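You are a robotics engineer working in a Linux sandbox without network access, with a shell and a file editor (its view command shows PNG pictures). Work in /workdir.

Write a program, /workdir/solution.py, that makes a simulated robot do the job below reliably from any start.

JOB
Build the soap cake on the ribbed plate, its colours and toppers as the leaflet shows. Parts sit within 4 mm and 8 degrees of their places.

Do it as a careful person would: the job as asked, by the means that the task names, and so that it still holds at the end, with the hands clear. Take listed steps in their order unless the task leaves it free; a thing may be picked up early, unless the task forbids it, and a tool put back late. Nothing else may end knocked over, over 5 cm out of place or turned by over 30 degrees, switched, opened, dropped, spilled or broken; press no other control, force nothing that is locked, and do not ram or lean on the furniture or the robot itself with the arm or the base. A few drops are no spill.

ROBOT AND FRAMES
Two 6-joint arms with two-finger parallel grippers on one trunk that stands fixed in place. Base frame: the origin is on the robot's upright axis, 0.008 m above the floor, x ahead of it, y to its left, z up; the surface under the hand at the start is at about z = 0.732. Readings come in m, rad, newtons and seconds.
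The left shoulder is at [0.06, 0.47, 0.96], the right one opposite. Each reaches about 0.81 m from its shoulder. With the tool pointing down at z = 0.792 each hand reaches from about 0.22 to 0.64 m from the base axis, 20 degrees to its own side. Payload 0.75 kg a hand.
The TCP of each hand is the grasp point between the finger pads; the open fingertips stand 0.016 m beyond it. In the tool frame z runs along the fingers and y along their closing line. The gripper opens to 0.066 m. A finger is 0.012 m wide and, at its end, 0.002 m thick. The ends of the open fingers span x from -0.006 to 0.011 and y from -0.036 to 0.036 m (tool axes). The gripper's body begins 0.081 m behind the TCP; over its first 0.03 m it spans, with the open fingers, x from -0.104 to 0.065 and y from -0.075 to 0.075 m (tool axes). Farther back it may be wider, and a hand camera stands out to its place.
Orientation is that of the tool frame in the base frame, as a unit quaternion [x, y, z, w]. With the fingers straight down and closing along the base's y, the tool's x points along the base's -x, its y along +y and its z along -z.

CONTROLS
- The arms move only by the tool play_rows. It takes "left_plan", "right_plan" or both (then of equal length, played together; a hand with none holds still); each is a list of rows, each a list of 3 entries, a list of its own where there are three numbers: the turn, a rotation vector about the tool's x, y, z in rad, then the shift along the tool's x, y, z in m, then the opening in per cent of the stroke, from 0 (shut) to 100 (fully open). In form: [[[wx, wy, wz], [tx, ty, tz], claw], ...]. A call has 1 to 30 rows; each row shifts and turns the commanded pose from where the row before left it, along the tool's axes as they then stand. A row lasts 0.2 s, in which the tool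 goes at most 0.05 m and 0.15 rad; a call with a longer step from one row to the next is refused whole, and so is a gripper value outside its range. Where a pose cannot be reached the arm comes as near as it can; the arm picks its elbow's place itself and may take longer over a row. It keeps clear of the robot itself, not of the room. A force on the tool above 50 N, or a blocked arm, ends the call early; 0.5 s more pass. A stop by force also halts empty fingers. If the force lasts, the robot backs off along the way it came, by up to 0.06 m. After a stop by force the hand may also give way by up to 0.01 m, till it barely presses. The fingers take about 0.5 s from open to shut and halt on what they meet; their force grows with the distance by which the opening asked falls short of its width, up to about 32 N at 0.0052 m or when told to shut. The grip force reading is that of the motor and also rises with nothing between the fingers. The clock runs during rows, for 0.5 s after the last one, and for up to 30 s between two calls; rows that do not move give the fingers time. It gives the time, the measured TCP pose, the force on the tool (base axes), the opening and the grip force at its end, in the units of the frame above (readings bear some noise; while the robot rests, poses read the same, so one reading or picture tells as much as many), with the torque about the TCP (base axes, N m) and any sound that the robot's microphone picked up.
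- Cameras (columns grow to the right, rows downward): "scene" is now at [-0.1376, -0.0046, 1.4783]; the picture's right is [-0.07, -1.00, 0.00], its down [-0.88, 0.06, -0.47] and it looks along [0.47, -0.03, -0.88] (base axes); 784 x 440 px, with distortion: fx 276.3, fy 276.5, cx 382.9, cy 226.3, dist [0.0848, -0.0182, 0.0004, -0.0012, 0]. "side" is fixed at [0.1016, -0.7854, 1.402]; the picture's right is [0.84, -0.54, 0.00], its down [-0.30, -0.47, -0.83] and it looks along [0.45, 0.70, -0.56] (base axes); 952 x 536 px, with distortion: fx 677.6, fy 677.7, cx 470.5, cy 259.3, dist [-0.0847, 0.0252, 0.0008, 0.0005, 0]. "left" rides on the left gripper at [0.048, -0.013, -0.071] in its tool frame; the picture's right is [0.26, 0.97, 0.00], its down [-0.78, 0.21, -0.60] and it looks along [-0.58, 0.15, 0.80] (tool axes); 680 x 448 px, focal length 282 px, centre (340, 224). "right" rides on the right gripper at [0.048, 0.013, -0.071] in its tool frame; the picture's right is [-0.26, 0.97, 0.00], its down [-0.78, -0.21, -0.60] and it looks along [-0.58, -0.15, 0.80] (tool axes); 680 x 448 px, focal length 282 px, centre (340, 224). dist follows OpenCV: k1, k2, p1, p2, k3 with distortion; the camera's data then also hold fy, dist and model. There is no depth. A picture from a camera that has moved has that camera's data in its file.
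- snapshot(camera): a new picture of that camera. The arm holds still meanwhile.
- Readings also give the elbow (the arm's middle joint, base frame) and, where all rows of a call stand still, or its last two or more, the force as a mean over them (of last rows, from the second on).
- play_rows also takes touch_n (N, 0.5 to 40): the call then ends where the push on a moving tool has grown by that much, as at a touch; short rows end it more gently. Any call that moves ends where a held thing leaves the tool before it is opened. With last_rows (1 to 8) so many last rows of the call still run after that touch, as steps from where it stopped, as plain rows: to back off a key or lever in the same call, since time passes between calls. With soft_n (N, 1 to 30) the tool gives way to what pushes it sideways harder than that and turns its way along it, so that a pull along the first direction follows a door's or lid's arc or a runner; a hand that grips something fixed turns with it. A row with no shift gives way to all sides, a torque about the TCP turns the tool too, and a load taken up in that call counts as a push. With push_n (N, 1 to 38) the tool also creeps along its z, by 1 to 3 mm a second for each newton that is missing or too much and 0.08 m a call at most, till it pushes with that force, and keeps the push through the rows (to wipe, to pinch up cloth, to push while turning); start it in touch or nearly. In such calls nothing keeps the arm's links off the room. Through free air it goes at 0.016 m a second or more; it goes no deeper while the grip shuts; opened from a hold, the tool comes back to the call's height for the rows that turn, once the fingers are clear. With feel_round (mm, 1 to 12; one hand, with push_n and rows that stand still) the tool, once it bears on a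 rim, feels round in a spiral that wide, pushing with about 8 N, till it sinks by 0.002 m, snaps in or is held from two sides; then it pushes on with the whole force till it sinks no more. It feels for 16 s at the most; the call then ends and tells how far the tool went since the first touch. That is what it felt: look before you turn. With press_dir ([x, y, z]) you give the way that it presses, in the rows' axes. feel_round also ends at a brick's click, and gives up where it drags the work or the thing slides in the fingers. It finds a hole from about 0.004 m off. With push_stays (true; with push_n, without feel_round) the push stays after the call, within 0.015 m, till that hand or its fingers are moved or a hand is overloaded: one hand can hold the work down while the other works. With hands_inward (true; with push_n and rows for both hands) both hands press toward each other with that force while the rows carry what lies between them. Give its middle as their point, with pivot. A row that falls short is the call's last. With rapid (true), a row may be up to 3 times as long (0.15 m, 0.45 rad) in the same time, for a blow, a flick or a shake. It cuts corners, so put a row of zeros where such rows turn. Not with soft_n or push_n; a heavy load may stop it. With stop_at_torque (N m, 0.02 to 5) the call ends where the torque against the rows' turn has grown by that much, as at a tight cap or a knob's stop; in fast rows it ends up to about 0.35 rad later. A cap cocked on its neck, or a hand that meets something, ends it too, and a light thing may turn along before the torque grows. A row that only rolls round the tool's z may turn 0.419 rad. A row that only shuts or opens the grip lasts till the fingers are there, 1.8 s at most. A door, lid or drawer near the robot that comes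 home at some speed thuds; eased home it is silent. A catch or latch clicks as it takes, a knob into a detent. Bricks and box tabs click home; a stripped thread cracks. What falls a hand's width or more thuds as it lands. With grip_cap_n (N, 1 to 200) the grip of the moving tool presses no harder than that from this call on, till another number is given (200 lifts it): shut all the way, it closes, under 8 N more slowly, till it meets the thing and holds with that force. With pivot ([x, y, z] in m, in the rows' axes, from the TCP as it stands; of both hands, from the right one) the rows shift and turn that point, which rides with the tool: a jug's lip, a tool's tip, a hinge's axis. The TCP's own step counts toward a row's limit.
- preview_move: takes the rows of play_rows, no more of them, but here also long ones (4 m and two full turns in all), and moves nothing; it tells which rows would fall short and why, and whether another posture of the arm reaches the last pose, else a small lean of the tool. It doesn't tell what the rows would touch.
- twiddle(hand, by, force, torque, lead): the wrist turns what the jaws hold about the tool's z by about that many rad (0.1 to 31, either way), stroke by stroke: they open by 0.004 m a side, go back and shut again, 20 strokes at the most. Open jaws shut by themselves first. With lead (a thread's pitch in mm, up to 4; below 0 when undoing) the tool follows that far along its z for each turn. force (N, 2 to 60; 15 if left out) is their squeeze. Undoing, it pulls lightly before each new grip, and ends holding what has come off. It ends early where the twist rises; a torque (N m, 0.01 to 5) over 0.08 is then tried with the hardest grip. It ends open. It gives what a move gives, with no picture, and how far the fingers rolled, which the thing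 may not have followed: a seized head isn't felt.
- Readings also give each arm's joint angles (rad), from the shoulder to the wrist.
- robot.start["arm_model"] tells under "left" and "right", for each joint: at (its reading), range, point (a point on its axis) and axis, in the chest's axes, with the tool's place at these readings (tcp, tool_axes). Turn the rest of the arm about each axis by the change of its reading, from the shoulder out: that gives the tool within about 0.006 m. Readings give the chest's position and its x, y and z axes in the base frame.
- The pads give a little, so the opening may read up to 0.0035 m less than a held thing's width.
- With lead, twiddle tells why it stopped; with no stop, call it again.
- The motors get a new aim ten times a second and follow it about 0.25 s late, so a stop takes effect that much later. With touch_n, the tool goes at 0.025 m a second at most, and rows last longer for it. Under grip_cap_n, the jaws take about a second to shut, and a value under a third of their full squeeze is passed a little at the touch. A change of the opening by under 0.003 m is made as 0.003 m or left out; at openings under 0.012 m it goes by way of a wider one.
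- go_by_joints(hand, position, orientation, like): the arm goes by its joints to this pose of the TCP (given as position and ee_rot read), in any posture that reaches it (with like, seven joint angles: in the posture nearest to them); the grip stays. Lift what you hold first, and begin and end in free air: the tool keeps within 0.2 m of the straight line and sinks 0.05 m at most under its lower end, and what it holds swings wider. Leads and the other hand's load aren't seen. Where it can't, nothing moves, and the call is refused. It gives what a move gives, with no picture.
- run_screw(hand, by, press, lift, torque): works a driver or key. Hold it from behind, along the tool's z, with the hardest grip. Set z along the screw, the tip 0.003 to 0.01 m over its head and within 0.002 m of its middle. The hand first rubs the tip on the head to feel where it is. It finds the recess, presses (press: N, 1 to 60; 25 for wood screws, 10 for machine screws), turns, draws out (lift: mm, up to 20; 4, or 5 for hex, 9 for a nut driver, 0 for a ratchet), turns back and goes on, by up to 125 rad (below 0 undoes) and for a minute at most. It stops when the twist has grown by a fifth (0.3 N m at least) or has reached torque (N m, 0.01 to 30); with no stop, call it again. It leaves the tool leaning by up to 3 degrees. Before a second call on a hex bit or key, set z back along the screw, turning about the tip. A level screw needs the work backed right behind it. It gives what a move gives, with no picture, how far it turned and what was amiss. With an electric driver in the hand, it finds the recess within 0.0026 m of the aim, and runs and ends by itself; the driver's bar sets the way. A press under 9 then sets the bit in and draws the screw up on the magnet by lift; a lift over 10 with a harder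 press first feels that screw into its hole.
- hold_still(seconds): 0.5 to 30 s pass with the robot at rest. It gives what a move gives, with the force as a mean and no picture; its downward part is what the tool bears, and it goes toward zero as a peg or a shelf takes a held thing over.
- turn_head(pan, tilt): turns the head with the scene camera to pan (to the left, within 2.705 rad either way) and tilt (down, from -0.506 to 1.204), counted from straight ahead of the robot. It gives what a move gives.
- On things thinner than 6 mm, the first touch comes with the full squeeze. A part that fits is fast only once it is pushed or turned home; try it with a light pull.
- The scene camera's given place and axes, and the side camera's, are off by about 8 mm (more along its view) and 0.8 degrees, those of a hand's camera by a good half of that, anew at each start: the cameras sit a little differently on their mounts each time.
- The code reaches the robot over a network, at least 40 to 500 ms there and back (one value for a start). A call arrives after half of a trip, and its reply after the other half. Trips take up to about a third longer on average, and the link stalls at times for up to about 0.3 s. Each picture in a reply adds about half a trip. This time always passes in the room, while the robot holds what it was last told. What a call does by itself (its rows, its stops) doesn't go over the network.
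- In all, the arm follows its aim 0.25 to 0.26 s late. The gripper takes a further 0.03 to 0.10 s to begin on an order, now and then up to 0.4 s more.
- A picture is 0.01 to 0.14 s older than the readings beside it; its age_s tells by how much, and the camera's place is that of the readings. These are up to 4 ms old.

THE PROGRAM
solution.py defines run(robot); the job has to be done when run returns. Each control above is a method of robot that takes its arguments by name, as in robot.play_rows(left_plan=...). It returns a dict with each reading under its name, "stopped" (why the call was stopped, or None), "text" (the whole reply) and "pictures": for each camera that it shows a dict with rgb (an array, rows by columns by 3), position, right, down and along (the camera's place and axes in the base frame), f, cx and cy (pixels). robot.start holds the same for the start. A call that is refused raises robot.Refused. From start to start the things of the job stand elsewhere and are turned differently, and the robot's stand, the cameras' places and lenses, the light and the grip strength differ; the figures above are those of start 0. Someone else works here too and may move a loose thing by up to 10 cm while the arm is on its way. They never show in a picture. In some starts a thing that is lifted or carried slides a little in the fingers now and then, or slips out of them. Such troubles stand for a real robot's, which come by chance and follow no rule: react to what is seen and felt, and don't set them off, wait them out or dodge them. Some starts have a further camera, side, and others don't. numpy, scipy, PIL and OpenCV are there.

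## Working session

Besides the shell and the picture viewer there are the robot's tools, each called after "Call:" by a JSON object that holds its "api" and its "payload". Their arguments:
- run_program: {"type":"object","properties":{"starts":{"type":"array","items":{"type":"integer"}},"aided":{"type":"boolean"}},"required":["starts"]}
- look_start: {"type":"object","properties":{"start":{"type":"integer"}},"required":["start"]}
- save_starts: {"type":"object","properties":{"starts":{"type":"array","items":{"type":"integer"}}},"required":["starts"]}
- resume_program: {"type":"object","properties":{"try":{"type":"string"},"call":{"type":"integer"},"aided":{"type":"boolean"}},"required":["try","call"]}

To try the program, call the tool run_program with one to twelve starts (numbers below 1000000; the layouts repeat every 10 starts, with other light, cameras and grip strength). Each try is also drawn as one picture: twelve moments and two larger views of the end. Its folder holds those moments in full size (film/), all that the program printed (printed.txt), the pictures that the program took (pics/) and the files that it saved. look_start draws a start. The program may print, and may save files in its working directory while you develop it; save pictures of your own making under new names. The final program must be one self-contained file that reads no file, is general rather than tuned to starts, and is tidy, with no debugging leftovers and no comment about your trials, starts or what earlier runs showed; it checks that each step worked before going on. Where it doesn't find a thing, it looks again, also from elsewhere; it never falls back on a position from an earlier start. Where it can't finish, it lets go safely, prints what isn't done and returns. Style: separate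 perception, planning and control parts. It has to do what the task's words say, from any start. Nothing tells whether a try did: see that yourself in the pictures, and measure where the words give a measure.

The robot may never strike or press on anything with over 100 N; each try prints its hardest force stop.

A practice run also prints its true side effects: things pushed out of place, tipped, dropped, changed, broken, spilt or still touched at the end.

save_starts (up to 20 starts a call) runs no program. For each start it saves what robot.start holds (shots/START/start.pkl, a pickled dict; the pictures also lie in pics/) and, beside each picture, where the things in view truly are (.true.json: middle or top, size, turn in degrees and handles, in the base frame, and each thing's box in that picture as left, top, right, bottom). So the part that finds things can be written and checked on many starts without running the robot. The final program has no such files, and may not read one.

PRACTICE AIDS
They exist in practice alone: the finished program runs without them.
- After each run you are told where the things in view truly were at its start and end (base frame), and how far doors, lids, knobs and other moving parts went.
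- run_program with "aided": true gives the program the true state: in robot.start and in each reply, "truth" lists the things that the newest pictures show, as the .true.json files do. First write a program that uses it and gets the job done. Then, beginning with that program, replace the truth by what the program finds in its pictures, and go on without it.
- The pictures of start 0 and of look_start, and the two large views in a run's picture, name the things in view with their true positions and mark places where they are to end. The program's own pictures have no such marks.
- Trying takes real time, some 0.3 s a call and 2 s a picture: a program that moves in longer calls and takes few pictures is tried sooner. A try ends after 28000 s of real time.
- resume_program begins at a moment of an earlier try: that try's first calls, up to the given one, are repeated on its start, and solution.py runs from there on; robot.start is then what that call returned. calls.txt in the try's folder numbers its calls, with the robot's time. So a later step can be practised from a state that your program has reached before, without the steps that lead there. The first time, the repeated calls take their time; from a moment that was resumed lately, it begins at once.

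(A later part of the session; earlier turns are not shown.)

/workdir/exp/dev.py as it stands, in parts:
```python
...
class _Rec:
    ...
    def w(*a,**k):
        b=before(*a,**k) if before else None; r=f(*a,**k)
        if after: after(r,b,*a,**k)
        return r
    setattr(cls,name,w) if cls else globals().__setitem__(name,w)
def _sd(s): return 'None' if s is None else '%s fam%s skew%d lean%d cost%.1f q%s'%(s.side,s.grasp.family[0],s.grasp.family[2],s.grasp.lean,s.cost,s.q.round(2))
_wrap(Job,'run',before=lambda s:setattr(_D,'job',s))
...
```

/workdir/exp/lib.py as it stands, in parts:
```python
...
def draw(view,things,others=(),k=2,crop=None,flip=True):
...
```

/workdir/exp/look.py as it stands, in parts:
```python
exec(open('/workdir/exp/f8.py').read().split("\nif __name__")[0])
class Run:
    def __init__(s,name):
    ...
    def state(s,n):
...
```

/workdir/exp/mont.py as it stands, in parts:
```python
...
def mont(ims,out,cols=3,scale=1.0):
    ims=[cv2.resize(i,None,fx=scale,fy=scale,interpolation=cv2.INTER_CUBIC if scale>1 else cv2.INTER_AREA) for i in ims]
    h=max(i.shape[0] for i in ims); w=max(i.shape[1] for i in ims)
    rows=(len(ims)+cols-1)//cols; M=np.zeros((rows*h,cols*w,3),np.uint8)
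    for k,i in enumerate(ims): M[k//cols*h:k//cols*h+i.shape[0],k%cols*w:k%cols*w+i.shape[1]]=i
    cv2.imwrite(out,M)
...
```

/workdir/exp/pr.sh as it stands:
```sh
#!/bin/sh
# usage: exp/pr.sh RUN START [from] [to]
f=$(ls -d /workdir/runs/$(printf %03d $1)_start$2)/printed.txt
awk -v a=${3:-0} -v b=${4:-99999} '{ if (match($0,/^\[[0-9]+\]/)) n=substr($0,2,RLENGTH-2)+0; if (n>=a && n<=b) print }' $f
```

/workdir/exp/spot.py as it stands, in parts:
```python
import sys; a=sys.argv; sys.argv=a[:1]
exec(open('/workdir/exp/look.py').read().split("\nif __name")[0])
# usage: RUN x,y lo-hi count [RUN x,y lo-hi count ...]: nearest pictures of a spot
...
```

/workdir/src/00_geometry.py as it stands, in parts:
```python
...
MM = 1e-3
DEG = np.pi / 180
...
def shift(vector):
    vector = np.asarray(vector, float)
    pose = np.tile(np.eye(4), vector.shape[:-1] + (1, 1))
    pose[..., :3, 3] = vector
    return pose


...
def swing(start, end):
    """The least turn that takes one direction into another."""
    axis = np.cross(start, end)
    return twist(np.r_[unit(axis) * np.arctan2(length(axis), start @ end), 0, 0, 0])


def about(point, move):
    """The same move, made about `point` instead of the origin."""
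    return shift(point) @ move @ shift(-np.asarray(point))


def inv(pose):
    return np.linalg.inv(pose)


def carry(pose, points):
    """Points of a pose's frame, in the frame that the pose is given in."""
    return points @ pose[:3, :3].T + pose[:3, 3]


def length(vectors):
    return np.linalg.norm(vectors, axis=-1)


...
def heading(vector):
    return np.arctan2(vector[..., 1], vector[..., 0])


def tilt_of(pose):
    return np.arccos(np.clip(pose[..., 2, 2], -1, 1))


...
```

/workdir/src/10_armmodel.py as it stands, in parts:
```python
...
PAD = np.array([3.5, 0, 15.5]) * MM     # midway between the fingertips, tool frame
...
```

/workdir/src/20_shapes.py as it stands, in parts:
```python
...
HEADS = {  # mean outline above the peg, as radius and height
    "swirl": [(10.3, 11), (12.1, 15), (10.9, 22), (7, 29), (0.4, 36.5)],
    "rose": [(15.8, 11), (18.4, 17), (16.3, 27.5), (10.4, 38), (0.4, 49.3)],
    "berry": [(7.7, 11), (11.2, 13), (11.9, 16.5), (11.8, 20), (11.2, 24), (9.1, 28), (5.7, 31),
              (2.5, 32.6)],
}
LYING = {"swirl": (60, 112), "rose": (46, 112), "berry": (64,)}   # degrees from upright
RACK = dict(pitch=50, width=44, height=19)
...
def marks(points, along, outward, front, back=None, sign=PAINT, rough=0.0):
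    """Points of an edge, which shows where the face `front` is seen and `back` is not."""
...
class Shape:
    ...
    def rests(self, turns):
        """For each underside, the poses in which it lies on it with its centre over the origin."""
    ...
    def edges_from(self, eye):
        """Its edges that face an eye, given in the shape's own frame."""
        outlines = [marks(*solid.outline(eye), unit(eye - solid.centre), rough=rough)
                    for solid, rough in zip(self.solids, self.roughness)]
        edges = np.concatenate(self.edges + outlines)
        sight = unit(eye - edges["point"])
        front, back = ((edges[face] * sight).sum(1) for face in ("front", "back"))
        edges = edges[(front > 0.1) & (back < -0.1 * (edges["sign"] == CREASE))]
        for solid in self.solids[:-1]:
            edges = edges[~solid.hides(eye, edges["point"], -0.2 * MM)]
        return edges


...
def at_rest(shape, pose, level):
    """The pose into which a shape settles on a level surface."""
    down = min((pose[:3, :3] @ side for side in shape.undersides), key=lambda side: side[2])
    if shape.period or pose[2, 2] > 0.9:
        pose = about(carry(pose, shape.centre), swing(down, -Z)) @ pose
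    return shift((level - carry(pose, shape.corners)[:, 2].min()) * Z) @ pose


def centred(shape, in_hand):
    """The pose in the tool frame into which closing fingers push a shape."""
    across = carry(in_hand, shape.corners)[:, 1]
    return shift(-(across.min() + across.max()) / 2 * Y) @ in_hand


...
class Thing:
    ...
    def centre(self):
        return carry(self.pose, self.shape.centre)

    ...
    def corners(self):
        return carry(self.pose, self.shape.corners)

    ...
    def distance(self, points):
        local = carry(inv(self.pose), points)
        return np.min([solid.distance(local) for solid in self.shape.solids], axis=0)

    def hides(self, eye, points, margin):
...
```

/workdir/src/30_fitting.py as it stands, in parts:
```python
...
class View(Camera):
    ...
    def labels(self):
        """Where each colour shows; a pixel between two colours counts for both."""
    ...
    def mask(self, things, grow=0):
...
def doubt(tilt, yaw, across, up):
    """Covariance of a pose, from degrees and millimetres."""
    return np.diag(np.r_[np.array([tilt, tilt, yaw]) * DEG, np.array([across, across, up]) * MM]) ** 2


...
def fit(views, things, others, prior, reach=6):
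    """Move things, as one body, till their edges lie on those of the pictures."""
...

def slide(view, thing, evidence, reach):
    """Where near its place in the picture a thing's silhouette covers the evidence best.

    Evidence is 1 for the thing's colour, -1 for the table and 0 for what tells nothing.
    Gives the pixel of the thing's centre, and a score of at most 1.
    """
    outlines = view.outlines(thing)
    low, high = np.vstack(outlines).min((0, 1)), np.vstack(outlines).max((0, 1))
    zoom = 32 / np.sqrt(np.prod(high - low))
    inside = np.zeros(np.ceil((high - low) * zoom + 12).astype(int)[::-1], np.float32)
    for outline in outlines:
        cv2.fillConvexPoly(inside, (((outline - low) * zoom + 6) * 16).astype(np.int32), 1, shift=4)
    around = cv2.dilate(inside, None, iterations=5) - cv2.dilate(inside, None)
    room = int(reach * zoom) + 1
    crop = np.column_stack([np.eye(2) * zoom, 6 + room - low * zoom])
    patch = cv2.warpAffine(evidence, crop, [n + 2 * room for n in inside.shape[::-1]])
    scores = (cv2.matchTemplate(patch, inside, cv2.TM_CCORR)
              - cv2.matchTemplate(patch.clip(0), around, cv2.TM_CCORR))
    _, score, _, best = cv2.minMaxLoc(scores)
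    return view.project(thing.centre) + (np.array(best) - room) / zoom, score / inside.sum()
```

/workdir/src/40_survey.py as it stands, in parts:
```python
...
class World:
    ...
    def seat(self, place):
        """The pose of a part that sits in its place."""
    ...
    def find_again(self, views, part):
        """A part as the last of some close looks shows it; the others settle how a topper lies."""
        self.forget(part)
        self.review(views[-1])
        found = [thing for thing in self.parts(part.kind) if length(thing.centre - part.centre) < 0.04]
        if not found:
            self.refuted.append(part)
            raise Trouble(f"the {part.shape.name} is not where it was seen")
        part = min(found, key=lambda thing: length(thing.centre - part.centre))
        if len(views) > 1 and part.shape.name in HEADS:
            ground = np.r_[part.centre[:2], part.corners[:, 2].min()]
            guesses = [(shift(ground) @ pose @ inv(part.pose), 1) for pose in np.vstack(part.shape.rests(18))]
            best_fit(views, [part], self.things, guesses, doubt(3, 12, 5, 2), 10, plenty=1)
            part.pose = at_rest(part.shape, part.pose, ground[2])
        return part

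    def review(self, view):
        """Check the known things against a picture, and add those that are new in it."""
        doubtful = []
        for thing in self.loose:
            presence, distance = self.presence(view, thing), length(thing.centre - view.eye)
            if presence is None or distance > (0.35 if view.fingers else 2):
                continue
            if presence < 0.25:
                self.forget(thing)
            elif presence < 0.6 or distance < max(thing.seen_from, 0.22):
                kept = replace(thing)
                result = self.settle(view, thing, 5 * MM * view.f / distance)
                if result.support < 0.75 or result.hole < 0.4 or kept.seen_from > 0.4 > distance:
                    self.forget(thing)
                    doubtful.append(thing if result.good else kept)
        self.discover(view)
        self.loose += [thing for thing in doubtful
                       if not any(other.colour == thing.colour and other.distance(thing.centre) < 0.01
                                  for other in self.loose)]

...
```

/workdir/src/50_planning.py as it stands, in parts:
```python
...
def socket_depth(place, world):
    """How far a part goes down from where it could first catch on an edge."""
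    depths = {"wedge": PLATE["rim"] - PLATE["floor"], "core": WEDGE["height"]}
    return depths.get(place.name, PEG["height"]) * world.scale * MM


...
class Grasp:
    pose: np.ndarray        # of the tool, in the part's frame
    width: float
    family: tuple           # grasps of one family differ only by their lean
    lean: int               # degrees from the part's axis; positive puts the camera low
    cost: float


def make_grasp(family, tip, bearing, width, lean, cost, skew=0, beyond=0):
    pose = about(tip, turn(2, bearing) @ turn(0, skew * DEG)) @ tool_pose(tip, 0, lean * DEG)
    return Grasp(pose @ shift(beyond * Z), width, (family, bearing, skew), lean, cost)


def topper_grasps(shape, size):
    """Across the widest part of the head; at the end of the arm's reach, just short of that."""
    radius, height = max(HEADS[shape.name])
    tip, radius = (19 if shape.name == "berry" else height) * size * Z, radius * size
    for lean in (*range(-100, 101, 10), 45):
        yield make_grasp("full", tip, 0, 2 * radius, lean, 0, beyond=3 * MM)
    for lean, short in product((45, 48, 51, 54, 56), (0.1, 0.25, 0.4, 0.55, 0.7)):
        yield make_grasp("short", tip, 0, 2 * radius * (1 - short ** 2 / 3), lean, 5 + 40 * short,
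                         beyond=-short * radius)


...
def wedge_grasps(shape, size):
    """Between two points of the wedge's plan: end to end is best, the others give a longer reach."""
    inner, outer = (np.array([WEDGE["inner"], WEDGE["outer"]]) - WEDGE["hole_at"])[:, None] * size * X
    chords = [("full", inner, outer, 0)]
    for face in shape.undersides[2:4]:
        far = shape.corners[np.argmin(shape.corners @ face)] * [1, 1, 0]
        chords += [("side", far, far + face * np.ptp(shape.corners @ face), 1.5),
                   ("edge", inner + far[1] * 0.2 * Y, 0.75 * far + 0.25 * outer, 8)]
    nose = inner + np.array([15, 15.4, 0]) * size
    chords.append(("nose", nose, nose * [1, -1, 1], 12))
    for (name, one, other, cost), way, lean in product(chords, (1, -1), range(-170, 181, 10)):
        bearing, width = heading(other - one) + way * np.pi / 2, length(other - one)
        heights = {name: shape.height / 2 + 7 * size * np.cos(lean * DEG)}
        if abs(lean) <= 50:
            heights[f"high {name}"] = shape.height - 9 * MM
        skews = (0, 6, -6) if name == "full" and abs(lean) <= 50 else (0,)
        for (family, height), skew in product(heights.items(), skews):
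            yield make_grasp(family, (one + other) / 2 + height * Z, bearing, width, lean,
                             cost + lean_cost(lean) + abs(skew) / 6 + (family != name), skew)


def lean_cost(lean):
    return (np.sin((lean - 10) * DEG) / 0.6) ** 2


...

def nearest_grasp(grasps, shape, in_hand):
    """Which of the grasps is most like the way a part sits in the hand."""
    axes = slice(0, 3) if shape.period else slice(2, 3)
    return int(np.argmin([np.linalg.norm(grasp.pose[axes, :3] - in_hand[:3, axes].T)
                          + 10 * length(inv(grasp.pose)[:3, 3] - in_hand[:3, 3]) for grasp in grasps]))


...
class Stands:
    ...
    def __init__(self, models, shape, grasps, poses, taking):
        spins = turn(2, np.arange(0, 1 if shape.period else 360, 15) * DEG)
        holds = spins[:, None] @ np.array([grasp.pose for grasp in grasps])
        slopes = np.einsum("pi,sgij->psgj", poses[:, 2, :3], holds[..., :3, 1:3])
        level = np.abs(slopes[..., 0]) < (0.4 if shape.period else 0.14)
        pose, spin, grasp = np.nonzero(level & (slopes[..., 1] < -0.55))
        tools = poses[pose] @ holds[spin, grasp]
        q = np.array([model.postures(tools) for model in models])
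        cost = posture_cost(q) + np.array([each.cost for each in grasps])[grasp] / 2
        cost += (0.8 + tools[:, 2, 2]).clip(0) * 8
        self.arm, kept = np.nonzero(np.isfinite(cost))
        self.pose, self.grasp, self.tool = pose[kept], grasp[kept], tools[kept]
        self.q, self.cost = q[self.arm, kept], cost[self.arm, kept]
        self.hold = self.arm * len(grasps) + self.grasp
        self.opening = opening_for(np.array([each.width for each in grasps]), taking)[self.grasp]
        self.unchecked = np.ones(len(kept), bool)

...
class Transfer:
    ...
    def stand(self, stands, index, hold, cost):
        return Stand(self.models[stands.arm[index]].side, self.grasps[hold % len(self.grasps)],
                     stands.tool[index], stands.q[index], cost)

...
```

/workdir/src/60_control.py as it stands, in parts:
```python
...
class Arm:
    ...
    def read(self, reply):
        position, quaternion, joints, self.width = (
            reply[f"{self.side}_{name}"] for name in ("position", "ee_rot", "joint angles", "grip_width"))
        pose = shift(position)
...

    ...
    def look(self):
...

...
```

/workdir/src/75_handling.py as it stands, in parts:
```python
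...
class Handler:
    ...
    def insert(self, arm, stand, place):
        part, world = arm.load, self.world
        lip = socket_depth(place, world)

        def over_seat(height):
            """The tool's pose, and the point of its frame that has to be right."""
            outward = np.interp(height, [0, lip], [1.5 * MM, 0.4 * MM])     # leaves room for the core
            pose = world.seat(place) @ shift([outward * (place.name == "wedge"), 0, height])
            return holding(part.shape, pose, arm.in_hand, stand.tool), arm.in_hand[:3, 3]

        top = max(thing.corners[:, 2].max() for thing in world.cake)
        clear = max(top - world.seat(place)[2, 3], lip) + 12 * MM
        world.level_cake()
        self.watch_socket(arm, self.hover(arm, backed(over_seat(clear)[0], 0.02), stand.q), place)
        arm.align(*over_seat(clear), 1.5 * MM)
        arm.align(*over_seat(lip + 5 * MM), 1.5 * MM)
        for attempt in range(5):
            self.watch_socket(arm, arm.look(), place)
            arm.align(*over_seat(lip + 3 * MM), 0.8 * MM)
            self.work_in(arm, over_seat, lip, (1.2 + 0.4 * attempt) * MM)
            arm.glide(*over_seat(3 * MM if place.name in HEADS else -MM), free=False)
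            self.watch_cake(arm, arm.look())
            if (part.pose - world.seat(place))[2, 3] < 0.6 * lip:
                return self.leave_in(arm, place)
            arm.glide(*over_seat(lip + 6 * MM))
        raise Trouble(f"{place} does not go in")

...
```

View /workdir/view/a.png

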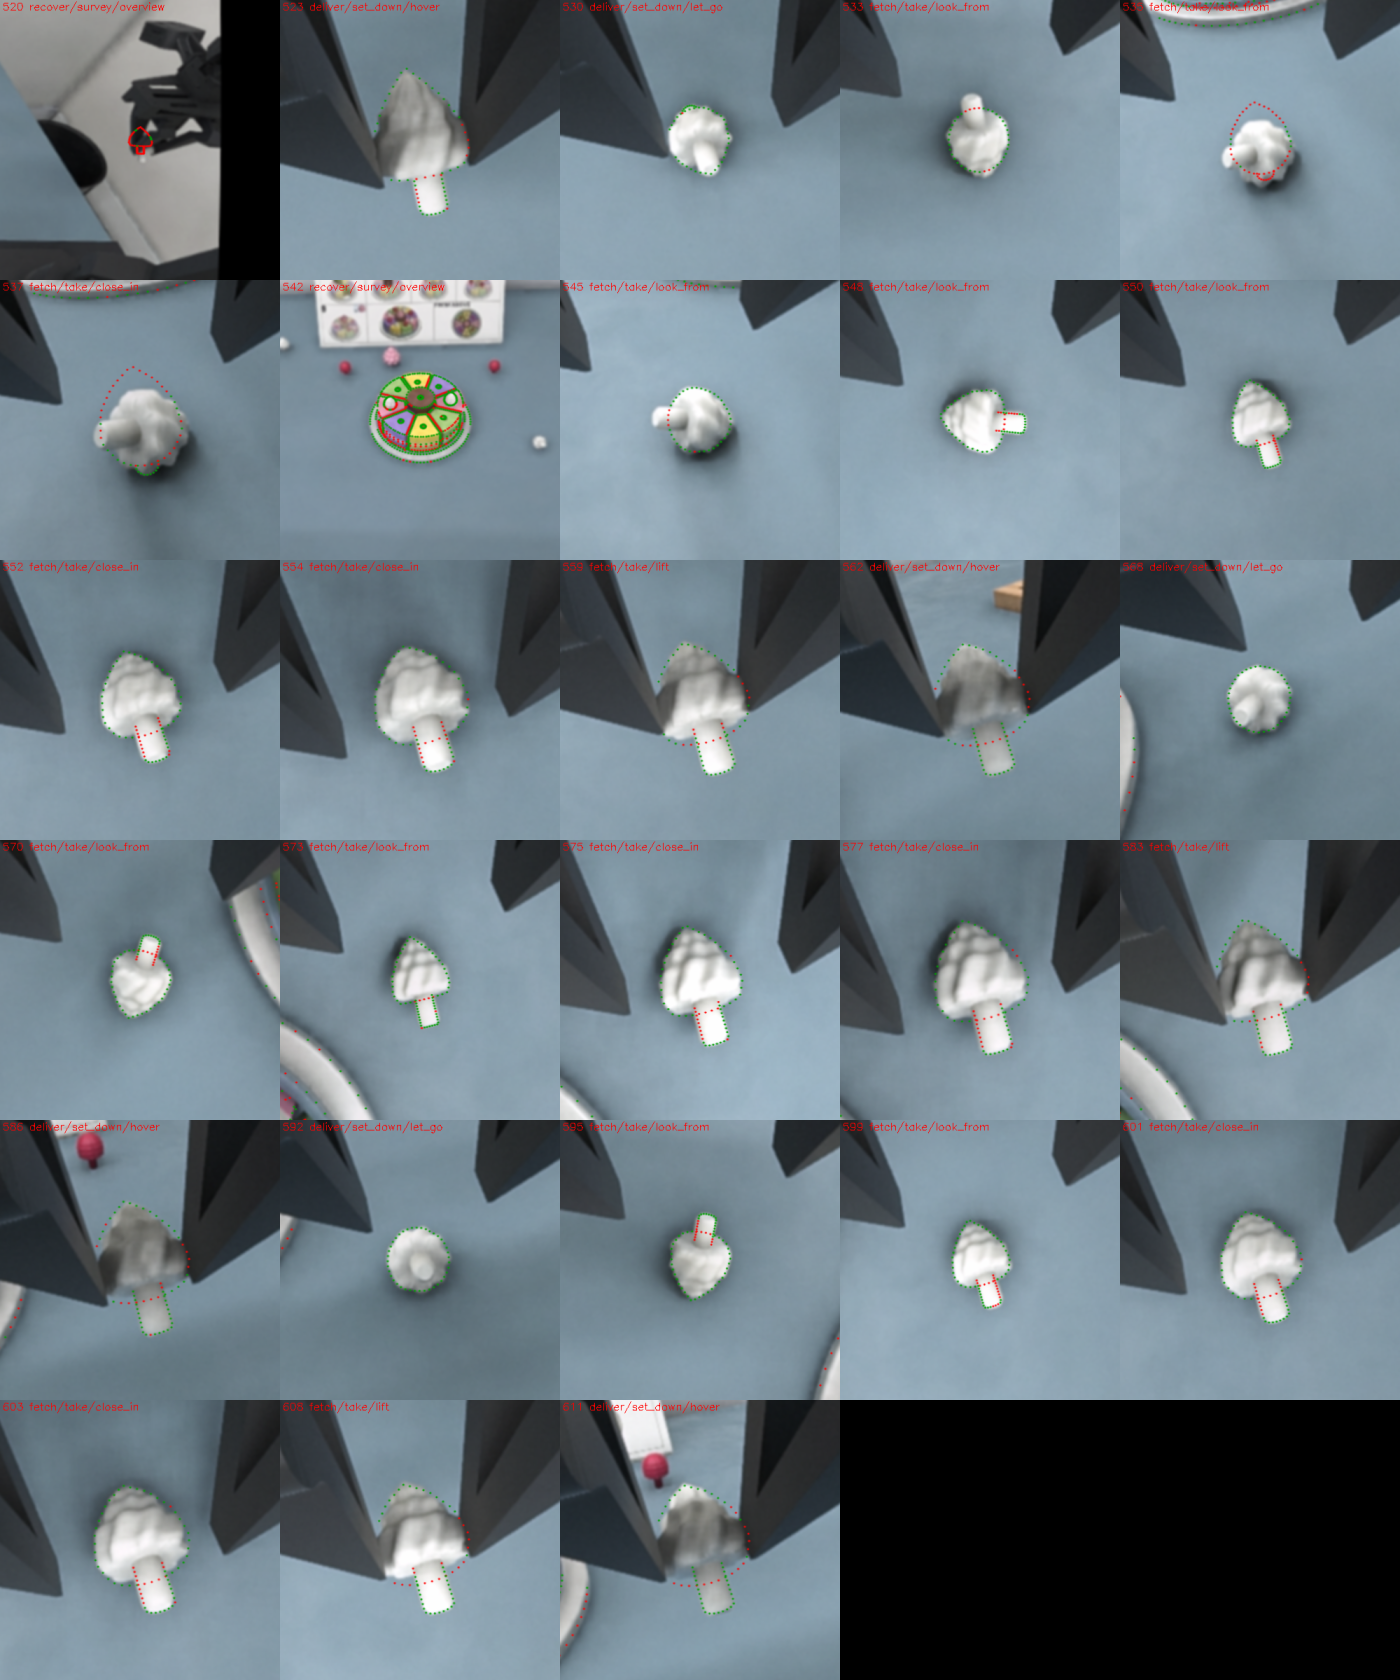

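```bash
cd /workdir && python3 - <<'E'
import sys; sys.path.insert(0,'/workdir/exp'); from ed import *
sub('20','LYING = {"swirl": (60, 112), "rose": (46, 112), "berry": (64,)}   # degrees from upright',
 'LYING = {"swirl": (52, 120), "rose": (46, 118), "berry": (64, 95, 130, 162)}    # degrees from upright')
sub('30','def slide(view, thing, evidence, reach):','def slide(view, thing, evidence, reach, halo=5):',
'''    Gives the pixel of the thing's centre, and a score of at most 1.
''','''    Colour in a halo round the silhouette, so many 32nds of its size wide, counts against it.
    Gives the pixel of the thing's centre, and a score of at most 1.
''',
'''    inside = np.zeros(np.ceil((high - low) * zoom + 12).astype(int)[::-1], np.float32)
    for outline in outlines:
        cv2.fillConvexPoly(inside, (((outline - low) * zoom + 6) * 16).astype(np.int32), 1, shift=4)
    around = cv2.dilate(inside, None, iterations=5) - cv2.dilate(inside, None)
''','''    low, high = low - (halo + 1) / zoom, high + (halo + 1) / zoom
    inside = np.zeros(np.ceil((high - low) * zoom).astype(int)[::-1], np.float32)
    for outline in outlines:
        cv2.fillConvexPoly(inside, ((outline - low) * zoom * 16).astype(np.int32), 1, shift=4)
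    around = cv2.dilate(inside, None, iterations=halo) - cv2.dilate(inside, None)
''','6 + room - low * zoom','room - low * zoom')
cut('40','''            ground = np.r_[part.centre[:2], part.corners[:, 2].min()]''','    def review','''            self.orient(views, part)
        return part

    def orient(self, views, topper):
        """Settle how a topper lies, from its outline in several close looks."""
        others, ground = self.others(topper), np.r_[topper.centre[:2], topper.corners[:, 2].min()]
        alike = [other for other in others if other.colour == topper.colour]
        evidence = [(view.labels[topper.colour] > view.mask(alike, grow=2)).astype(np.float32)
                    - view.labels["table"] for view in views]

        def worth(guess):
            closeness = fit(views, [guess], others, doubt(15, 15, 5, 3), 10).closeness
            return closeness / 2 + np.mean([slide(view, guess, each, 0, halo=14)[1]
                                            for view, each in zip(views, evidence)])

        guesses = [replace(topper, pose=shift(ground) @ pose) for pose in np.vstack(topper.shape.rests(16))]
        topper.pose = at_rest(topper.shape, max(guesses, key=worth).pose, ground[2])

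''')
E
cat > exp/k1.py <<'E'
import sys; a=sys.argv; sys.argv=a[:1]
exec(open('/workdir/exp/look.py').read().split("\nif __name")[0])
# usage: RUN name n,n,n ...
R=Run(a[1]); ims=[]
for g in a[3:]:
    N=[int(x) for x in g.split(',')]; S=[R.state(n) for n in N]; v,w=S[-1]; V=[s[0] for s in S]
    t=min([t for t in w.loose+w.held if t.shape.name==a[2]],key=lambda t:length(t.centre-v.eye)); t.seen_from=.15; b=tilt_of(t.pose)/DEG; t0=time.time()
    w.orient(V,t); print(N,'tilt %.0f -> %.0f'%(b,tilt_of(t.pose)/DEG),'dir %.0f'%(heading(t.pose[:,2])/DEG),t.centre,'%.1fs'%(time.time()-t0))
    for n,v in zip(N,V):
        im=draw(v,[t],w.things,k=2,crop=110); cv2.putText(im,f"{g} {n}",(3,14),0,.45,(0,0,255),1); ims.append(im)
mont(ims,'view/a.png',6,1)
E
python3 exp/k1.py 12:17 berry 161,402,553 553,556,559 553,556 161,553 402,553; cp view/a.png view/b.png; python3 exp/k1.py 12:12 swirl 530,533,535 535,537,545 533,535 568,570 592,595 545,548,550 570,573 595,599
```

```text
[161, 402, 553] tilt 0 -> 153 dir -154 [ 0.656 -0.386  0.75 ] 3.2s
[553, 556, 559] tilt 0 -> 152 dir -154 [ 0.656 -0.385  0.746] 3.3s
[553, 556] tilt 63 -> 67 dir 10 [ 0.468 -0.371  0.746] 1.6s
[161, 553] tilt 0 -> 150 dir -156 [ 0.656 -0.386  0.75 ] 2.2s
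[402, 553] tilt 0 -> 152 dir -156 [ 0.656 -0.386  0.75 ] 2.1s
[530, 533, 535] tilt 0 -> 35 dir -110 [ 0.454 -0.235  0.764] 1.8s
[535, 537, 545] tilt 60 -> 0 dir -127 [ 0.454 -0.235  0.765] 1.8s
[533, 535] tilt 0 -> 36 dir -105 [ 0.454 -0.235  0.763] 1.2s
[568, 570] tilt 112 -> 46 dir -174 [ 0.468 -0.153  0.762] 1.2s
[592, 595] tilt 116 -> 31 dir 138 [ 0.44  -0.16   0.764] 1.2s
[545, 548, 550] tilt 118 -> 120 dir 23 [ 0.454 -0.235  0.758] 1.7s
[570, 573] tilt 110 -> 109 dir -48 [ 0.468 -0.153  0.759] 1.2s
[595, 599] tilt 118 -> 123 dir -0 [ 0.441 -0.161  0.759] 1.2s
```

```bash
cd /workdir && cat > exp/k2.py <<'E'
import sys; a=sys.argv; sys.argv=a[:1]
exec(open('/workdir/exp/look.py').read().split("\nif __name")[0])
R=Run('12:12'); ims=[]
for N,M in (((530,533,535),(545,548,550)),((568,570),(570,573)),((592,595),(595,599))):
    def get(N):
        S=[R.state(n) for n in N]; v,w=S[-1]; V=[s[0] for s in S]
        t=min([t for t in w.loose+w.held if t.shape.name=='swirl'],key=lambda t:length(t.centre-v.eye)); t.seen_from=.15; w.orient(V,t); return V,w,t
    V,w,t=get(N); _,_,u=get(M)
    r=fit(V,[u],w.others(t),doubt(15,15,5,3),10); print('true refit',tilt_of(u.pose)/DEG,r.closeness,fit(V,[t],w.others(t),doubt(15,15,5,3),3).closeness)
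    for n,v in zip(N,V):
        ev=v.labels['white'].astype(np.float32)-v.labels['table']
        print(n,[round(slide(v,x,ev,0,14)[1],2) for x in (t,u)])
        ims+= [draw(v,[x],w.others(t),k=2,crop=110) for x in (t,u)]
        v.rgb=np.dstack([ev*127+127]*3); ims.append(draw(v,[u],w.others(t),k=2,crop=110))
mont(ims,'view/a.png',6,1)
E
python3 exp/k2.py
```

```text
true refit 119.60794317650111 0.6305840135939101 0.7576456070367159
530 [np.float32(0.9), np.float32(0.93)]
533 [np.float32(0.87), np.float32(0.94)]
535 [np.float32(0.87), np.float32(0.88)]
true refit 111.98778602980931 0.6991460499078128 0.7945241375904738
568 [np.float32(0.88), np.float32(0.85)]
570 [np.float32(0.82), np.float32(0.89)]
true refit 105.68039175411194 0.619268203959432 0.79271577197191
592 [np.float32(0.91), np.float32(0.89)]
595 [np.float32(0.85), np.float32(0.89)]
```

View /workdir/view/a.png

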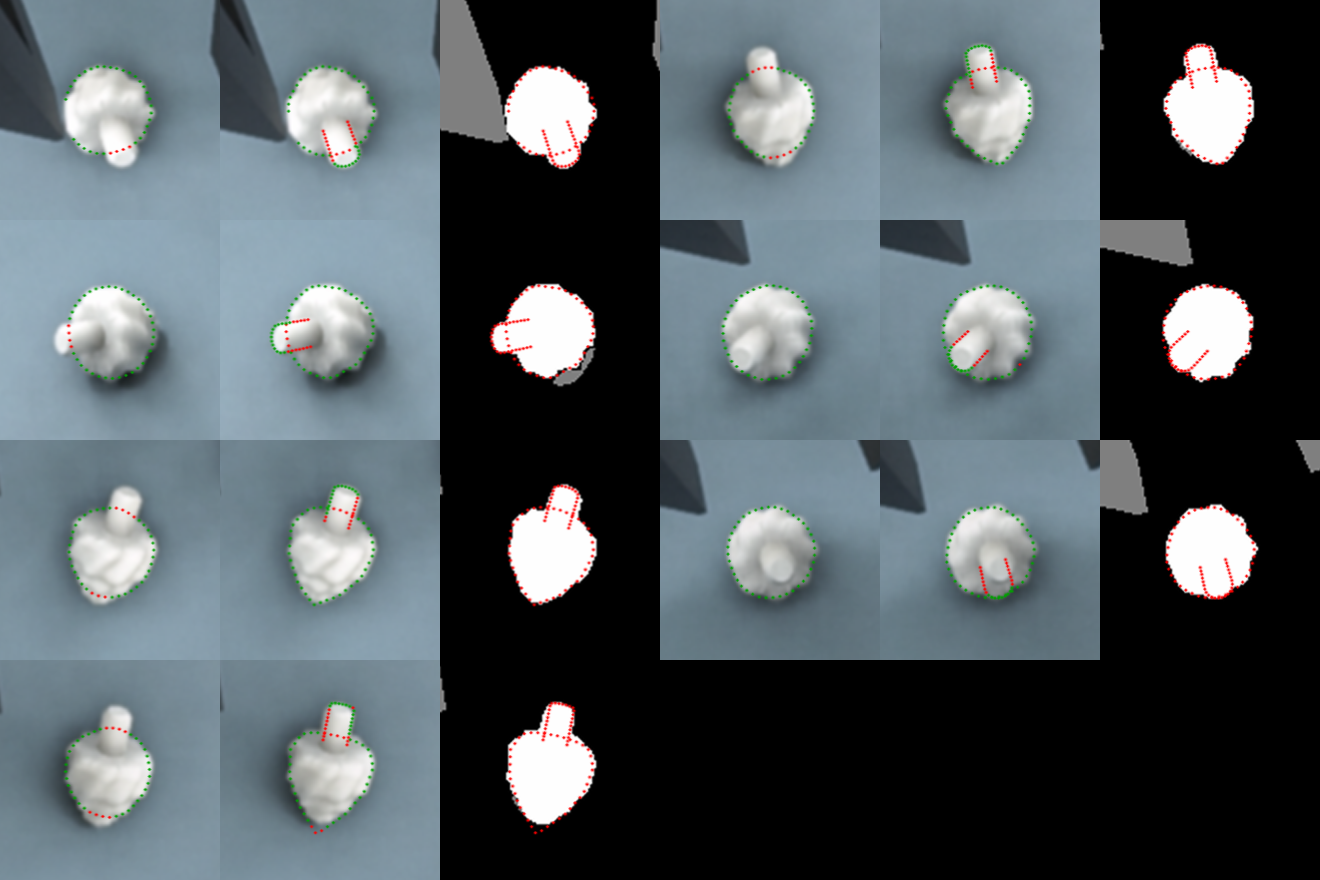

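```bash
cd /workdir && python3 - <<'E'
import sys; sys.path.insert(0,'/workdir/exp'); from ed import *
sub('20','''        for solid in self.solids[:-1]:
            edges = edges[~solid.hides(eye, edges["point"], -0.2 * MM)]
''','''        beyond = 2 if outlines else 1       # an outline shows neither behind nor before another solid
        for solid in self.solids if len(self.solids) > 1 else ():
            edges = edges[~solid.hides(eye, eye + beyond * (edges["point"] - eye), -0.2 * MM)]
''')
E
python3 exp/k1.py 12:17 berry 161,402,553 553,556,559 556,559 161,553 402,553; python3 exp/k1.py 12:12 swirl 530,533,535 535,537,545 533,535 568,570 592,595 545,548,550 570,573 595,599 570,573,575,577 592,595,599,601,603
```

```text
[161, 402, 553] tilt 0 -> 153 dir -156 [ 0.656 -0.386  0.75 ] 3.1s
[553, 556, 559] tilt 0 -> 153 dir -158 [ 0.656 -0.386  0.746] 3.1s
[556, 559] tilt 0 -> 154 dir -152 [ 0.655 -0.385  0.746] 2.1s
[161, 553] tilt 0 -> 154 dir -155 [ 0.656 -0.386  0.75 ] 2.1s
[402, 553] tilt 0 -> 153 dir -156 [ 0.656 -0.386  0.75 ] 2.0s
[530, 533, 535] tilt 0 -> 120 dir 24 [ 0.454 -0.234  0.758] 1.7s
[535, 537, 545] tilt 60 -> 121 dir 26 [ 0.454 -0.235  0.758] 1.8s
[533, 535] tilt 0 -> 120 dir 25 [ 0.454 -0.234  0.758] 1.2s
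[568, 570] tilt 112 -> 112 dir -47 [ 0.468 -0.153  0.758] 1.2s
[592, 595] tilt 116 -> 119 dir -1 [ 0.441 -0.161  0.758] 1.2s
[545, 548, 550] tilt 118 -> 119 dir 23 [ 0.454 -0.235  0.758] 1.8s
[570, 573] tilt 110 -> 111 dir -48 [ 0.468 -0.153  0.759] 1.2s
[595, 599] tilt 118 -> 122 dir -0 [ 0.441 -0.161  0.758] 1.3s
[570, 573, 575, 577] tilt 115 -> 106 dir -48 [ 0.469 -0.153  0.761] 2.4s
[592, 595, 599, 601, 603] tilt 124 -> 121 dir 0 [ 0.44  -0.161  0.761] 2.9s
```

```bash
cd /workdir && exp/pr.sh 12 12 492 531 | cut -c1-150 | grep -v align; exp/pr.sh 12 12 1060 1108 | cut -c1-150 | grep -v align
```

```text
[494]   JUDGE swirl 2 True [-0.1  0.2  0.  -0.2 -1.5 -0.2] sup 1.00 40
[494] TAKE the white swirl in slot 0 ('white', 'swirl') [ 0.782 -0.437  0.765] tilt 0
[494]   plan right famfull skew0 lean45 cost4.0 q[ 0.06  1.16  0.8  -0.01  0.42 -0.13]
[499]   plan right famfull skew0 lean50 cost13.1 q[ 0.05  1.18  0.81  0.27  0.33 -0.47]
[511]   grip 22.0
[513]     inhand False [ 0. -0.  0.  0.  0. -0.] sup 0.47 25
Looking again: the swirl is not in the fingers as it was.
[520] survey [ 0.508 -0.011  0.747] {'berry': 4, 'rose': 1, 'rack of 4': 1, 'swirl': 3, 'rack of 5': 1}
[520]   put False right famfull skew0 lean50 cost9.4 q[ 0.56  0.73  1.48 -0.06  1.12  0.1 ]
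[523]     inhand True [ 0.2  1.9  0.5  0.6  0.2 -0.6] sup 0.82 47
[530] TAKE the white swirl in slot 0 ('white', 'swirl') [ 0.452 -0.235  0.759] tilt 59
[530]   plan right famfull skew0 lean40 cost3.0 q[ 0.59  0.53  1.94 -0.24  0.36 -2.88]
[1074]   grip 0.0
Looking again: the fingers did not close on the rose as planned.
[1079] survey [ 0.51  -0.009  0.746] {'rack of 4': 1, 'rack of 5': 1, 'swirl': 2}
[1082]   JUDGE rose None False [ 0.5 -0.7  0.   0.6 -0.   0.1] sup 0.30 40
[1086] survey [ 0.509 -0.01   0.747] {'rack of 4': 1, 'rack of 5': 1, 'swirl': 2}
[1107] TAKE the pink rose in the middle ('pink', 'rose') [0.702 0.013 0.767] tilt 45
[1107]   plan None
```

```bash
cd /workdir && python3 - <<'E'
import sys; sys.path.insert(0,'/workdir/exp'); from ed import *
sub('40','''        topper.pose = at_rest(topper.shape, max(guesses, key=worth).pose, ground[2])
''','''        best = max(guesses, key=worth)
        topper.pose = at_rest(topper.shape, best.pose, best.corners[:, 2].min())
''')
sub('50','''    for lean in (*range(-100, 101, 10), 45):''','''    for lean in (*range(-130, 131, 10), 45):''',
'(0.1, 0.25, 0.4, 0.55, 0.7)','(0.1, 0.25)',
'''        chords += [("side", far, far + face * np.ptp(shape.corners @ face), 1.5),
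                   ("edge", inner + far[1] * 0.2 * Y, 0.75 * far + 0.25 * outer, 8)]
    nose = inner + np.array([15, 15.4, 0]) * size
    chords.append(("nose", nose, nose * [1, -1, 1], 12))
''','''        chords.append(("side", far, far + face * np.ptp(shape.corners @ face), 1.5))
''',
'''        skews = (0, 6, -6) if name == "full" and abs(lean) <= 50 else (0,)
        for (family, height), skew in product(heights.items(), skews):
            yield make_grasp(family, (one + other) / 2 + height * Z, bearing, width, lean,
                             cost + lean_cost(lean) + abs(skew) / 6 + (family != name), skew)
''','''        for family, height in heights.items():
            for skew in range(-15, 16, 5) if family == "full" and abs(lean) <= 30 else (0,):
                yield make_grasp(family, (one + other) / 2 + height * Z, bearing, width, lean,
                                 cost + lean_cost(lean) + (skew / 5) ** 2 + (family != name), skew)
''',
'''    cost: float


def make_grasp''','''    skew: int               # degrees by which the part tips as the closing fingers square it
    cost: float


def make_grasp''',
'(family, bearing, skew), lean, cost)','(family, bearing), lean, skew, cost)',
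'''        level = np.abs(slopes[..., 0]) < (0.4 if shape.period else 0.14)
        pose, spin, grasp = np.nonzero(level & (slopes[..., 1] < -0.55))
''','''        pose, spin, grasp = np.nonzero((np.abs(slopes[..., 0]) < 0.4) & (slopes[..., 1] < -0.55))
''',
'''        cost += (0.8 + tools[:, 2, 2]).clip(0) * 8
''','''        cost += (0.8 + tools[:, 2, 2]).clip(0) * 8 + 10 * tools[:, 2, 1] ** 2
''',
'''        self.hold = self.arm * len(grasps) + self.grasp
''','''        self.hold = self.arm * len(grasps) + squared(grasps)[self.grasp]
''',
'''def nearest_grasp(grasps, shape, in_hand):''','''def squared(grasps):
    """For each grasp, the number of the one without skew that it becomes."""
    numbers = {(grasp.family, grasp.lean): n for n, grasp in enumerate(grasps) if not grasp.skew}
    return np.array([numbers[grasp.family, grasp.lean] if grasp.skew else n
                     for n, grasp in enumerate(grasps)])


def nearest_grasp(grasps, shape, in_hand):''',
'''    return int(np.argmin([np.linalg.norm(grasp.pose[axes, :3] - in_hand[:3, axes].T)
                          + 10 * length(inv(grasp.pose)[:3, 3] - in_hand[:3, 3]) for grasp in grasps]))
''','''    unlike = [np.linalg.norm(grasp.pose[axes, :3] - in_hand[:3, axes].T)
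              + 10 * length(inv(grasp.pose)[:3, 3] - in_hand[:3, 3]) for grasp in grasps]
    return squared(grasps)[np.argmin(unlike)]
''')
E
sed -i 's/s.grasp.family\[2\]/s.grasp.skew/' exp/dev.py; grep -n "skew[1-9-]" runs/012_*/printed.txt | cut -c1-150 | head -20
```

```text
runs/012_start12/printed.txt:36:[142]   plan right famfull skew-6 lean0 cost1.5 q[ 0.58  1.04  0.78 -0.17  1.28 -0.77]
runs/012_start12/printed.txt:42:[158]   put True right famfull skew-6 lean0 cost0.9 q[ 0.72  1.13  0.57  0.01  1.39 -2.56]
runs/012_start12/printed.txt:72:[206]   plan left famfull skew6 lean0 cost1.2 q[-0.82  0.21  2.35  0.25  0.56 -0.03]
runs/012_start12/printed.txt:78:[220]   put True left famfull skew6 lean0 cost0.7 q[-0.86  1.09  0.64  0.07  1.28  1.43]
runs/012_start14/printed.txt:7:[88]   plan right famfull skew6 lean10 cost1.4 q[ 0.34  0.15  2.55  0.39  0.5  -1.56]
runs/012_start14/printed.txt:44:[153]   plan right famhigh full skew6 lean40 cost11.7 q[ 0.14  1.02  0.99 -0.45  0.48  0.78]
runs/012_start14/printed.txt:187:[423]   plan left famhigh full skew-6 lean50 cost18.5 q[-0.58  0.68  1.82 -1.93  0.51  2.17]
runs/012_start14/printed.txt:207:[468]   plan left famhigh full skew-6 lean50 cost18.0 q[-1.08  1.08  0.96  0.87  1.41 -2.16]
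runs/012_start14/printed.txt:244:[545]   plan left famhigh full skew-6 lean50 cost18.3 q[-0.81  0.71  1.76 -1.73  0.59  2.07]
runs/012_start14/printed.txt:291:[655]   plan left famhigh full skew-6 lean50 cost18.0 q[-1.21  1.02  1.08  0.9   1.33 -2.17]
runs/012_start17/printed.txt:43:[152]   plan right famfull skew-6 lean10 cost1.6 q[-0.06  1.13  0.64  0.13  1.53 -2.9 ]
runs/012_start17/printed.txt:44:[156]   plan right famfull skew-6 lean10 cost1.6 q[-0.05  1.11  0.67  0.13  1.52 -2.91]
runs/012_start17/printed.txt:50:[171]   put True right famfull skew-6 lean10 cost0.7 q[ 0.86  1.11  0.65 -0.11  1.22  0.02]
runs/012_start19/printed.txt:7:[87]   plan left famfull skew-6 lean-10 cost1.7 q[-0.45  1.06  0.74 -0.25  1.33 -0.97]
runs/012_start19/printed.txt:13:[98]   put True left famfull skew-6 lean-10 cost0.9 q[-0.86  1.13  0.56  0.17  1.43  2.2 ]
runs/012_start19/printed.txt:79:[225]   plan left famhigh full skew-6 lean-30 cost5.9 q[-1.17  1.12  0.68  0.07  1.85  0.46]
runs/012_start19/printed.txt:85:[241]   put True left famhigh full skew-6 lean-30 cost3.2 q[-0.68  1.05  0.8  -0.42  0.88 -2.1 ]
```

```bash
cd /workdir && python3 - <<'E'
import sys; sys.path.insert(0,'/workdir/exp'); from ed import *
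sub('75','''        lip = socket_depth(place, world)

''','''        lip = socket_depth(place, world)
        slant = tipped(part.shape, (inv(world.seat(place)) @ stand.tool @ inv(stand.grasp.pose))[:3, 2])

''',
'''            outward = np.interp(height, [0, lip], [1.5 * MM, 0.4 * MM])     # leaves room for the core
            pose = world.seat(place) @ shift([outward * (place.name == "wedge"), 0, height])
''','''            core_room = np.interp(height + 2 * slant[2, 3], [0, lip], [1.5 * MM, 0.4 * MM])
            pose = world.seat(place) @ shift([core_room * (place.name == "wedge"), 0, height]) @ slant
''',
'(part.pose - world.seat(place))[2, 3] < 0.6 * lip','(part.pose - world.seat(place) @ slant)[2, 3] < 0.6 * lip')
sub('20','''def centred(shape, in_hand):''','''def tipped(shape, axis):
    """The move that tips a standing shape over an edge of its underside, till its axis is as given."""
    move = swing(Z, axis)
    return about(shape.corners[np.argmin(shape.corners @ move[2, :3])], move)


def centred(shape, in_hand):''')
E
cat > exp/k3.py <<'E'
import sys; a=sys.argv; sys.argv=a[:1]
exec(open('/workdir/exp/look.py').read().split("\nif __name")[0])
_s=slide; _f=fit; L=[]
def fit(V,T,*x,**k):
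    r=_f(V,T,*x,**k); L.append([T[0],r.closeness/2,len(V)]); return r
def slide(*x,**k):
    r=_s(*x,**k); L[-1][1]+=r[1]/L[-1][2]; return r
for name in a[1:]:
    R=Run(name); N=sorted(R.marks); out=[]
    for i,n in enumerate(N[:-2]):
        if R.marks[n]['where'].endswith('take/look_from') and R.marks[N[i+1]]['where'].endswith('close_in'):
            S=[R.state(m) for m in N[i:i+2]]; v,w=S[-1]; tip=carry(v.fingers[0].pose,PAD)
            t0=min(w.loose,key=lambda t:length(t.centre-tip))
            if t0.shape.name not in HEADS: continue
            s='%d%s %d:'%(n,t0.shape.name[0],tilt_of(t0.pose)/DEG); P=t0.pose
            for V in ([S[0][0]],[S[0][0],S[1][0]]):
                t0.seen_from=.15; t0.pose=P; L.clear(); w.orient(V,t0); L.sort(key=lambda l:-l[1]); o=next(l for l in L if l[0].pose[:3,2]@L[0][0].pose[:3,2]<.87)
                s+=' %d(%.2f)'%(tilt_of(L[0][0].pose)/DEG,L[0][1]-o[1])
            out.append(s)
    print(name,' | '.join(out),flush=True)
E
(python3 exp/k3.py 12:10 12:12 > /tmp/a.txt 2>&1 & python3 exp/k3.py 12:19 12:17 11:2 > /tmp/b.txt 2>&1; wait); cat /tmp/a.txt /tmp/b.txt
```

```text
12:10 495s 0: 0(0.01) 1(0.04) | 524s 0: 7(0.03) 1(0.03) | 555s 0: 134(0.00) 0(0.01) | 586s 0: 1(0.06) 1(0.08) | 618b 0: 80(0.00) 0(0.05) | 657b 0: 96(0.01) 76(0.00) | 692b 0: 1(0.00) 1(0.03) | 721b 0: 1(0.01) 1(0.03) | 751r 0: 1(0.06) 0(0.04)
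12:12 432s 0: 1(0.00) 135(0.01) | 469s 0: 0(0.04) 0(0.06) | 501s 0: 57(0.02) 45(0.01) | 535s 0: 119(0.04) 119(0.05) | 550s 118: 123(0.13) 122(0.14) | 573s 112: 122(0.09) 114(0.11) | 599s 121: 122(0.13) 122(0.10) | 624s 119: 120(0.19) 120(0.17) | 651s 118: 124(0.11) 116(0.13) | 677s 119: 124(0.10) 121(0.12) | 710s 0: 118(0.06) 120(0.08) | 723s 119: 122(0.12) 120(0.11) | 751s 120: 123(0.12) 120(0.13) | 777s 118: 120(0.11) 115(0.13) | 803s 117: 122(0.11) 117(0.14) | 830s 120: 126(0.11) 122(0.14) | 856s 73: 135(0.00) 75(0.02) | 899s 0: 1(0.02) 1(0.02) | 927b 0: 100(0.01) 1(0.03) | 963b 0: 75(0.01) 79(0.01) | 998b 0: 72(0.02) 0(0.00) | 1032b 0: 1(0.02) 0(0.02) | 1062r 0: 1(0.04) 0(0.03)
12:19 406s 0: 0(0.03) 0(0.03) | 441s 0: 1(0.02) 1(0.03) | 472s 0: 2(0.06) 1(0.06) | 499s 0: 0(0.05) 1(0.07) | 530b 0: 100(0.00) 81(0.00) | 567b 0: 105(0.00) 0(0.01) | 598b 0: 100(0.00) 0(0.02) | 626b 0: 1(0.02) 0(0.02) | 658r 0: 1(0.05) 0(0.05)
12:17 402s 0: 1(0.04) 1(0.03) | 435s 0: 1(0.03) 1(0.01) | 464s 0: 0(0.01) 0(0.05) | 495s 0: 0(0.03) 0(0.04) | 524b 0: 0(0.01) 1(0.03) | 556b 0: 153(0.06) 154(0.04) | 567b 66: 140(0.04) 66(0.03) | 604b 0: 1(0.00) 1(0.02) | 639b 0: 153(0.05) 155(0.02) | 661b 68: 171(0.03) 91(0.03)
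Traceback (most recent call last):
  File "/workdir/exp/k3.py", line 9, in <module>
    R=Run(name); N=sorted(R.marks); out=[]
  File "<string>", line 4, in __init__
FileNotFoundError: [Errno 2] No such file or directory: '/workdir/runs/011_start2/log.pkl'
```

```bash
cd /workdir && python3 - <<'E'
import sys; sys.path.insert(0,'/workdir/exp'); from ed import *
cut('40','    def orient(self','    def review','''    def ground_under(self, thing):
        """Height of the surface that a thing most likely rests on."""
        lowest = np.r_[thing.centre[:2], thing.corners[:, 2].min()]
        tops = [other.corners[:, 2].max() for other in self.others(thing) if other.distance(lowest) < 0.015]
        return min([self.level, *tops], key=lambda top: abs(top - lowest[2]))

    def orient(self, views, topper):
        """Settle how a topper lies, from its outline in some close looks and from its height."""
        others, ground = self.others(topper), np.r_[topper.centre[:2], self.ground_under(topper)]
        alike = [other for other in others if other.colour == topper.colour]
        evidence = [(view.labels[topper.colour] > view.mask(alike, grow=2)).astype(np.float32)
                    - view.labels["table"] for view in views]

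        def worth(guess):
            closeness = fit(views, [guess], others, doubt(12, 12, 5, 2), 10).closeness
            cover = np.mean([slide(view, guess, each, 0, halo=14)[1] for view, each in zip(views, evidence)])
            hovering = abs(guess.corners[:, 2].min() - ground[2])
            return closeness / 2 + cover - 12 * hovering + 0.02 * (tilt_of(guess.pose) < 10 * DEG)

        best = max((replace(topper, pose=shift(ground) @ pose) for pose in np.vstack(topper.shape.rests(16))),
                   key=worth)
        topper.pose = at_rest(topper.shape, best.pose, ground[2])

''')
s=open('exp/k3.py').read()
s=s.replace("L.sort(key","[l.__setitem__(1,l[1]-12*abs(l[0].corners[:,2].min()-w.level)+.02*(tilt_of(l[0].pose)<.175)) for l in L]; L.sort(key").replace("' %d(%.2f)'%(","' %d(%.2f,%.0f)'%(").replace("L[0][1]-o[1])","L[0][1]-o[1],1e3*(L[0][0].corners[:,2].min()-w.level))")
open('exp/k3.py','w').write(s)
E
(python3 exp/k3.py 12:10 12:12 > /tmp/a.txt 2>&1 & python3 exp/k3.py 12:19 12:17 > /tmp/b.txt 2>&1; wait); cat /tmp/a.txt /tmp/b.txt
```

```text
12:10 495s 0: 1(0.08,-2) 1(0.09,1) | 524s 0: 7(0.05,-0) 2(0.11,0) | 555s 0: 0(0.05,0) 0(0.04,0) | 586s 0: 1(0.12,0) 1(0.14,-0) | 618b 0: 1(0.08,-0) 0(0.13,-0) | 657b 0: 1(0.10,1) 1(0.10,1) | 692b 0: 0(0.09,-0) 1(0.13,0) | 721b 0: 1(0.11,0) 0(0.14,1) | 751r 0: 0(0.08,0) 0(0.08,0)
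12:12 432s 0: 1(0.03,0) 0(0.04,1) | 469s 0: 0(0.11,0) 0(0.10,-0) | 501s 0: 136(0.00,3) 47(0.01,6) | 535s 0: 120(0.07,1) 120(0.06,0) | 550s 118: 118(0.11,2) 118(0.12,1) | 573s 112: 114(0.12,2) 114(0.11,2) | 599s 121: 121(0.13,1) 121(0.11,2) | 624s 119: 119(0.18,2) 117(0.18,2) | 651s 118: 120(0.12,2) 118(0.13,0) | 677s 119: 120(0.16,2) 120(0.16,1) | 710s 0: 119(0.07,0) 120(0.07,1) | 723s 119: 119(0.16,2) 120(0.12,1) | 751s 120: 122(0.14,1) 122(0.13,2) | 777s 118: 120(0.15,2) 118(0.16,0) | 803s 117: 121(0.14,2) 119(0.17,0) | 830s 120: 119(0.14,2) 121(0.14,2) | 856s 73: 134(0.01,-1) 75(0.05,1) | 899s 0: 2(0.06,0) 1(0.08,0) | 927b 0: 1(0.09,0) 1(0.14,0) | 963b 0: 0(0.08,1) 0(0.10,1) | 998b 0: 0(0.08,1) 0(0.11,0) | 1032b 0: 0(0.10,1) 0(0.13,1) | 1062r 0: 1(0.11,-0) 0(0.09,-0)
12:19 406s 0: 0(0.10,0) 0(0.10,1) | 441s 0: 1(0.08,1) 1(0.08,1) | 472s 0: 1(0.11,1) 1(0.13,1) | 499s 0: 0(0.14,1) 1(0.13,1) | 530b 0: 0(0.09,1) 0(0.10,1) | 567b 0: 1(0.09,1) 0(0.12,1) | 598b 0: 0(0.10,1) 1(0.13,1) | 626b 0: 1(0.12,1) 0(0.13,1) | 658r 0: 1(0.08,0) 0(0.06,1)
12:17 402s 0: 0(0.09,1) 1(0.10,1) | 435s 0: 0(0.06,0) 1(0.09,0) | 464s 0: 0(0.06,0) 0(0.07,0) | 495s 0: 0(0.10,1) 0(0.09,1) | 524b 0: 0(0.12,0) 1(0.15,0) | 556b 0: 153(0.07,1) 154(0.04,1) | 567b 66: 140(0.04,1) 66(0.05,1) | 604b 0: 1(0.10,-0) 1(0.12,-0) | 639b 0: 151(0.06,1) 154(0.10,1) | 661b 68: 169(0.00,-1) 92(0.06,0)
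```

```bash
cd /workdir && cat > exp/k4.py <<'E'
import sys; a=sys.argv; sys.argv=a[:1]
exec(open('/workdir/exp/look.py').read().split("\nif __name")[0])
R=Run(a[1]); ims=[]
for n in map(int,a[2:]):
    n=max(m for m in R.marks if m<=n); v,w=R.state(n); t=min(w.loose+w.held,key=lambda t:length(t.centre-carry(v.fingers[0].pose,PAD)))
    ev=v.labels[t.colour].astype(np.float32)-v.labels['table']
    ims.append(draw(v,[t],w.others(t),k=1,crop=200)); cv2.putText(ims[-1],str(n),(3,14),0,.5,(0,0,255),1); v.rgb=np.dstack([ev*127+127]*3); ims.append(draw(v,[t],w.others(t),k=1,crop=200))
mont(ims,'view/a.png',6,1)
E
python3 exp/k4.py 12:12 499 501 513 431 432 850 855 856 859
```

```text
(no output)
```

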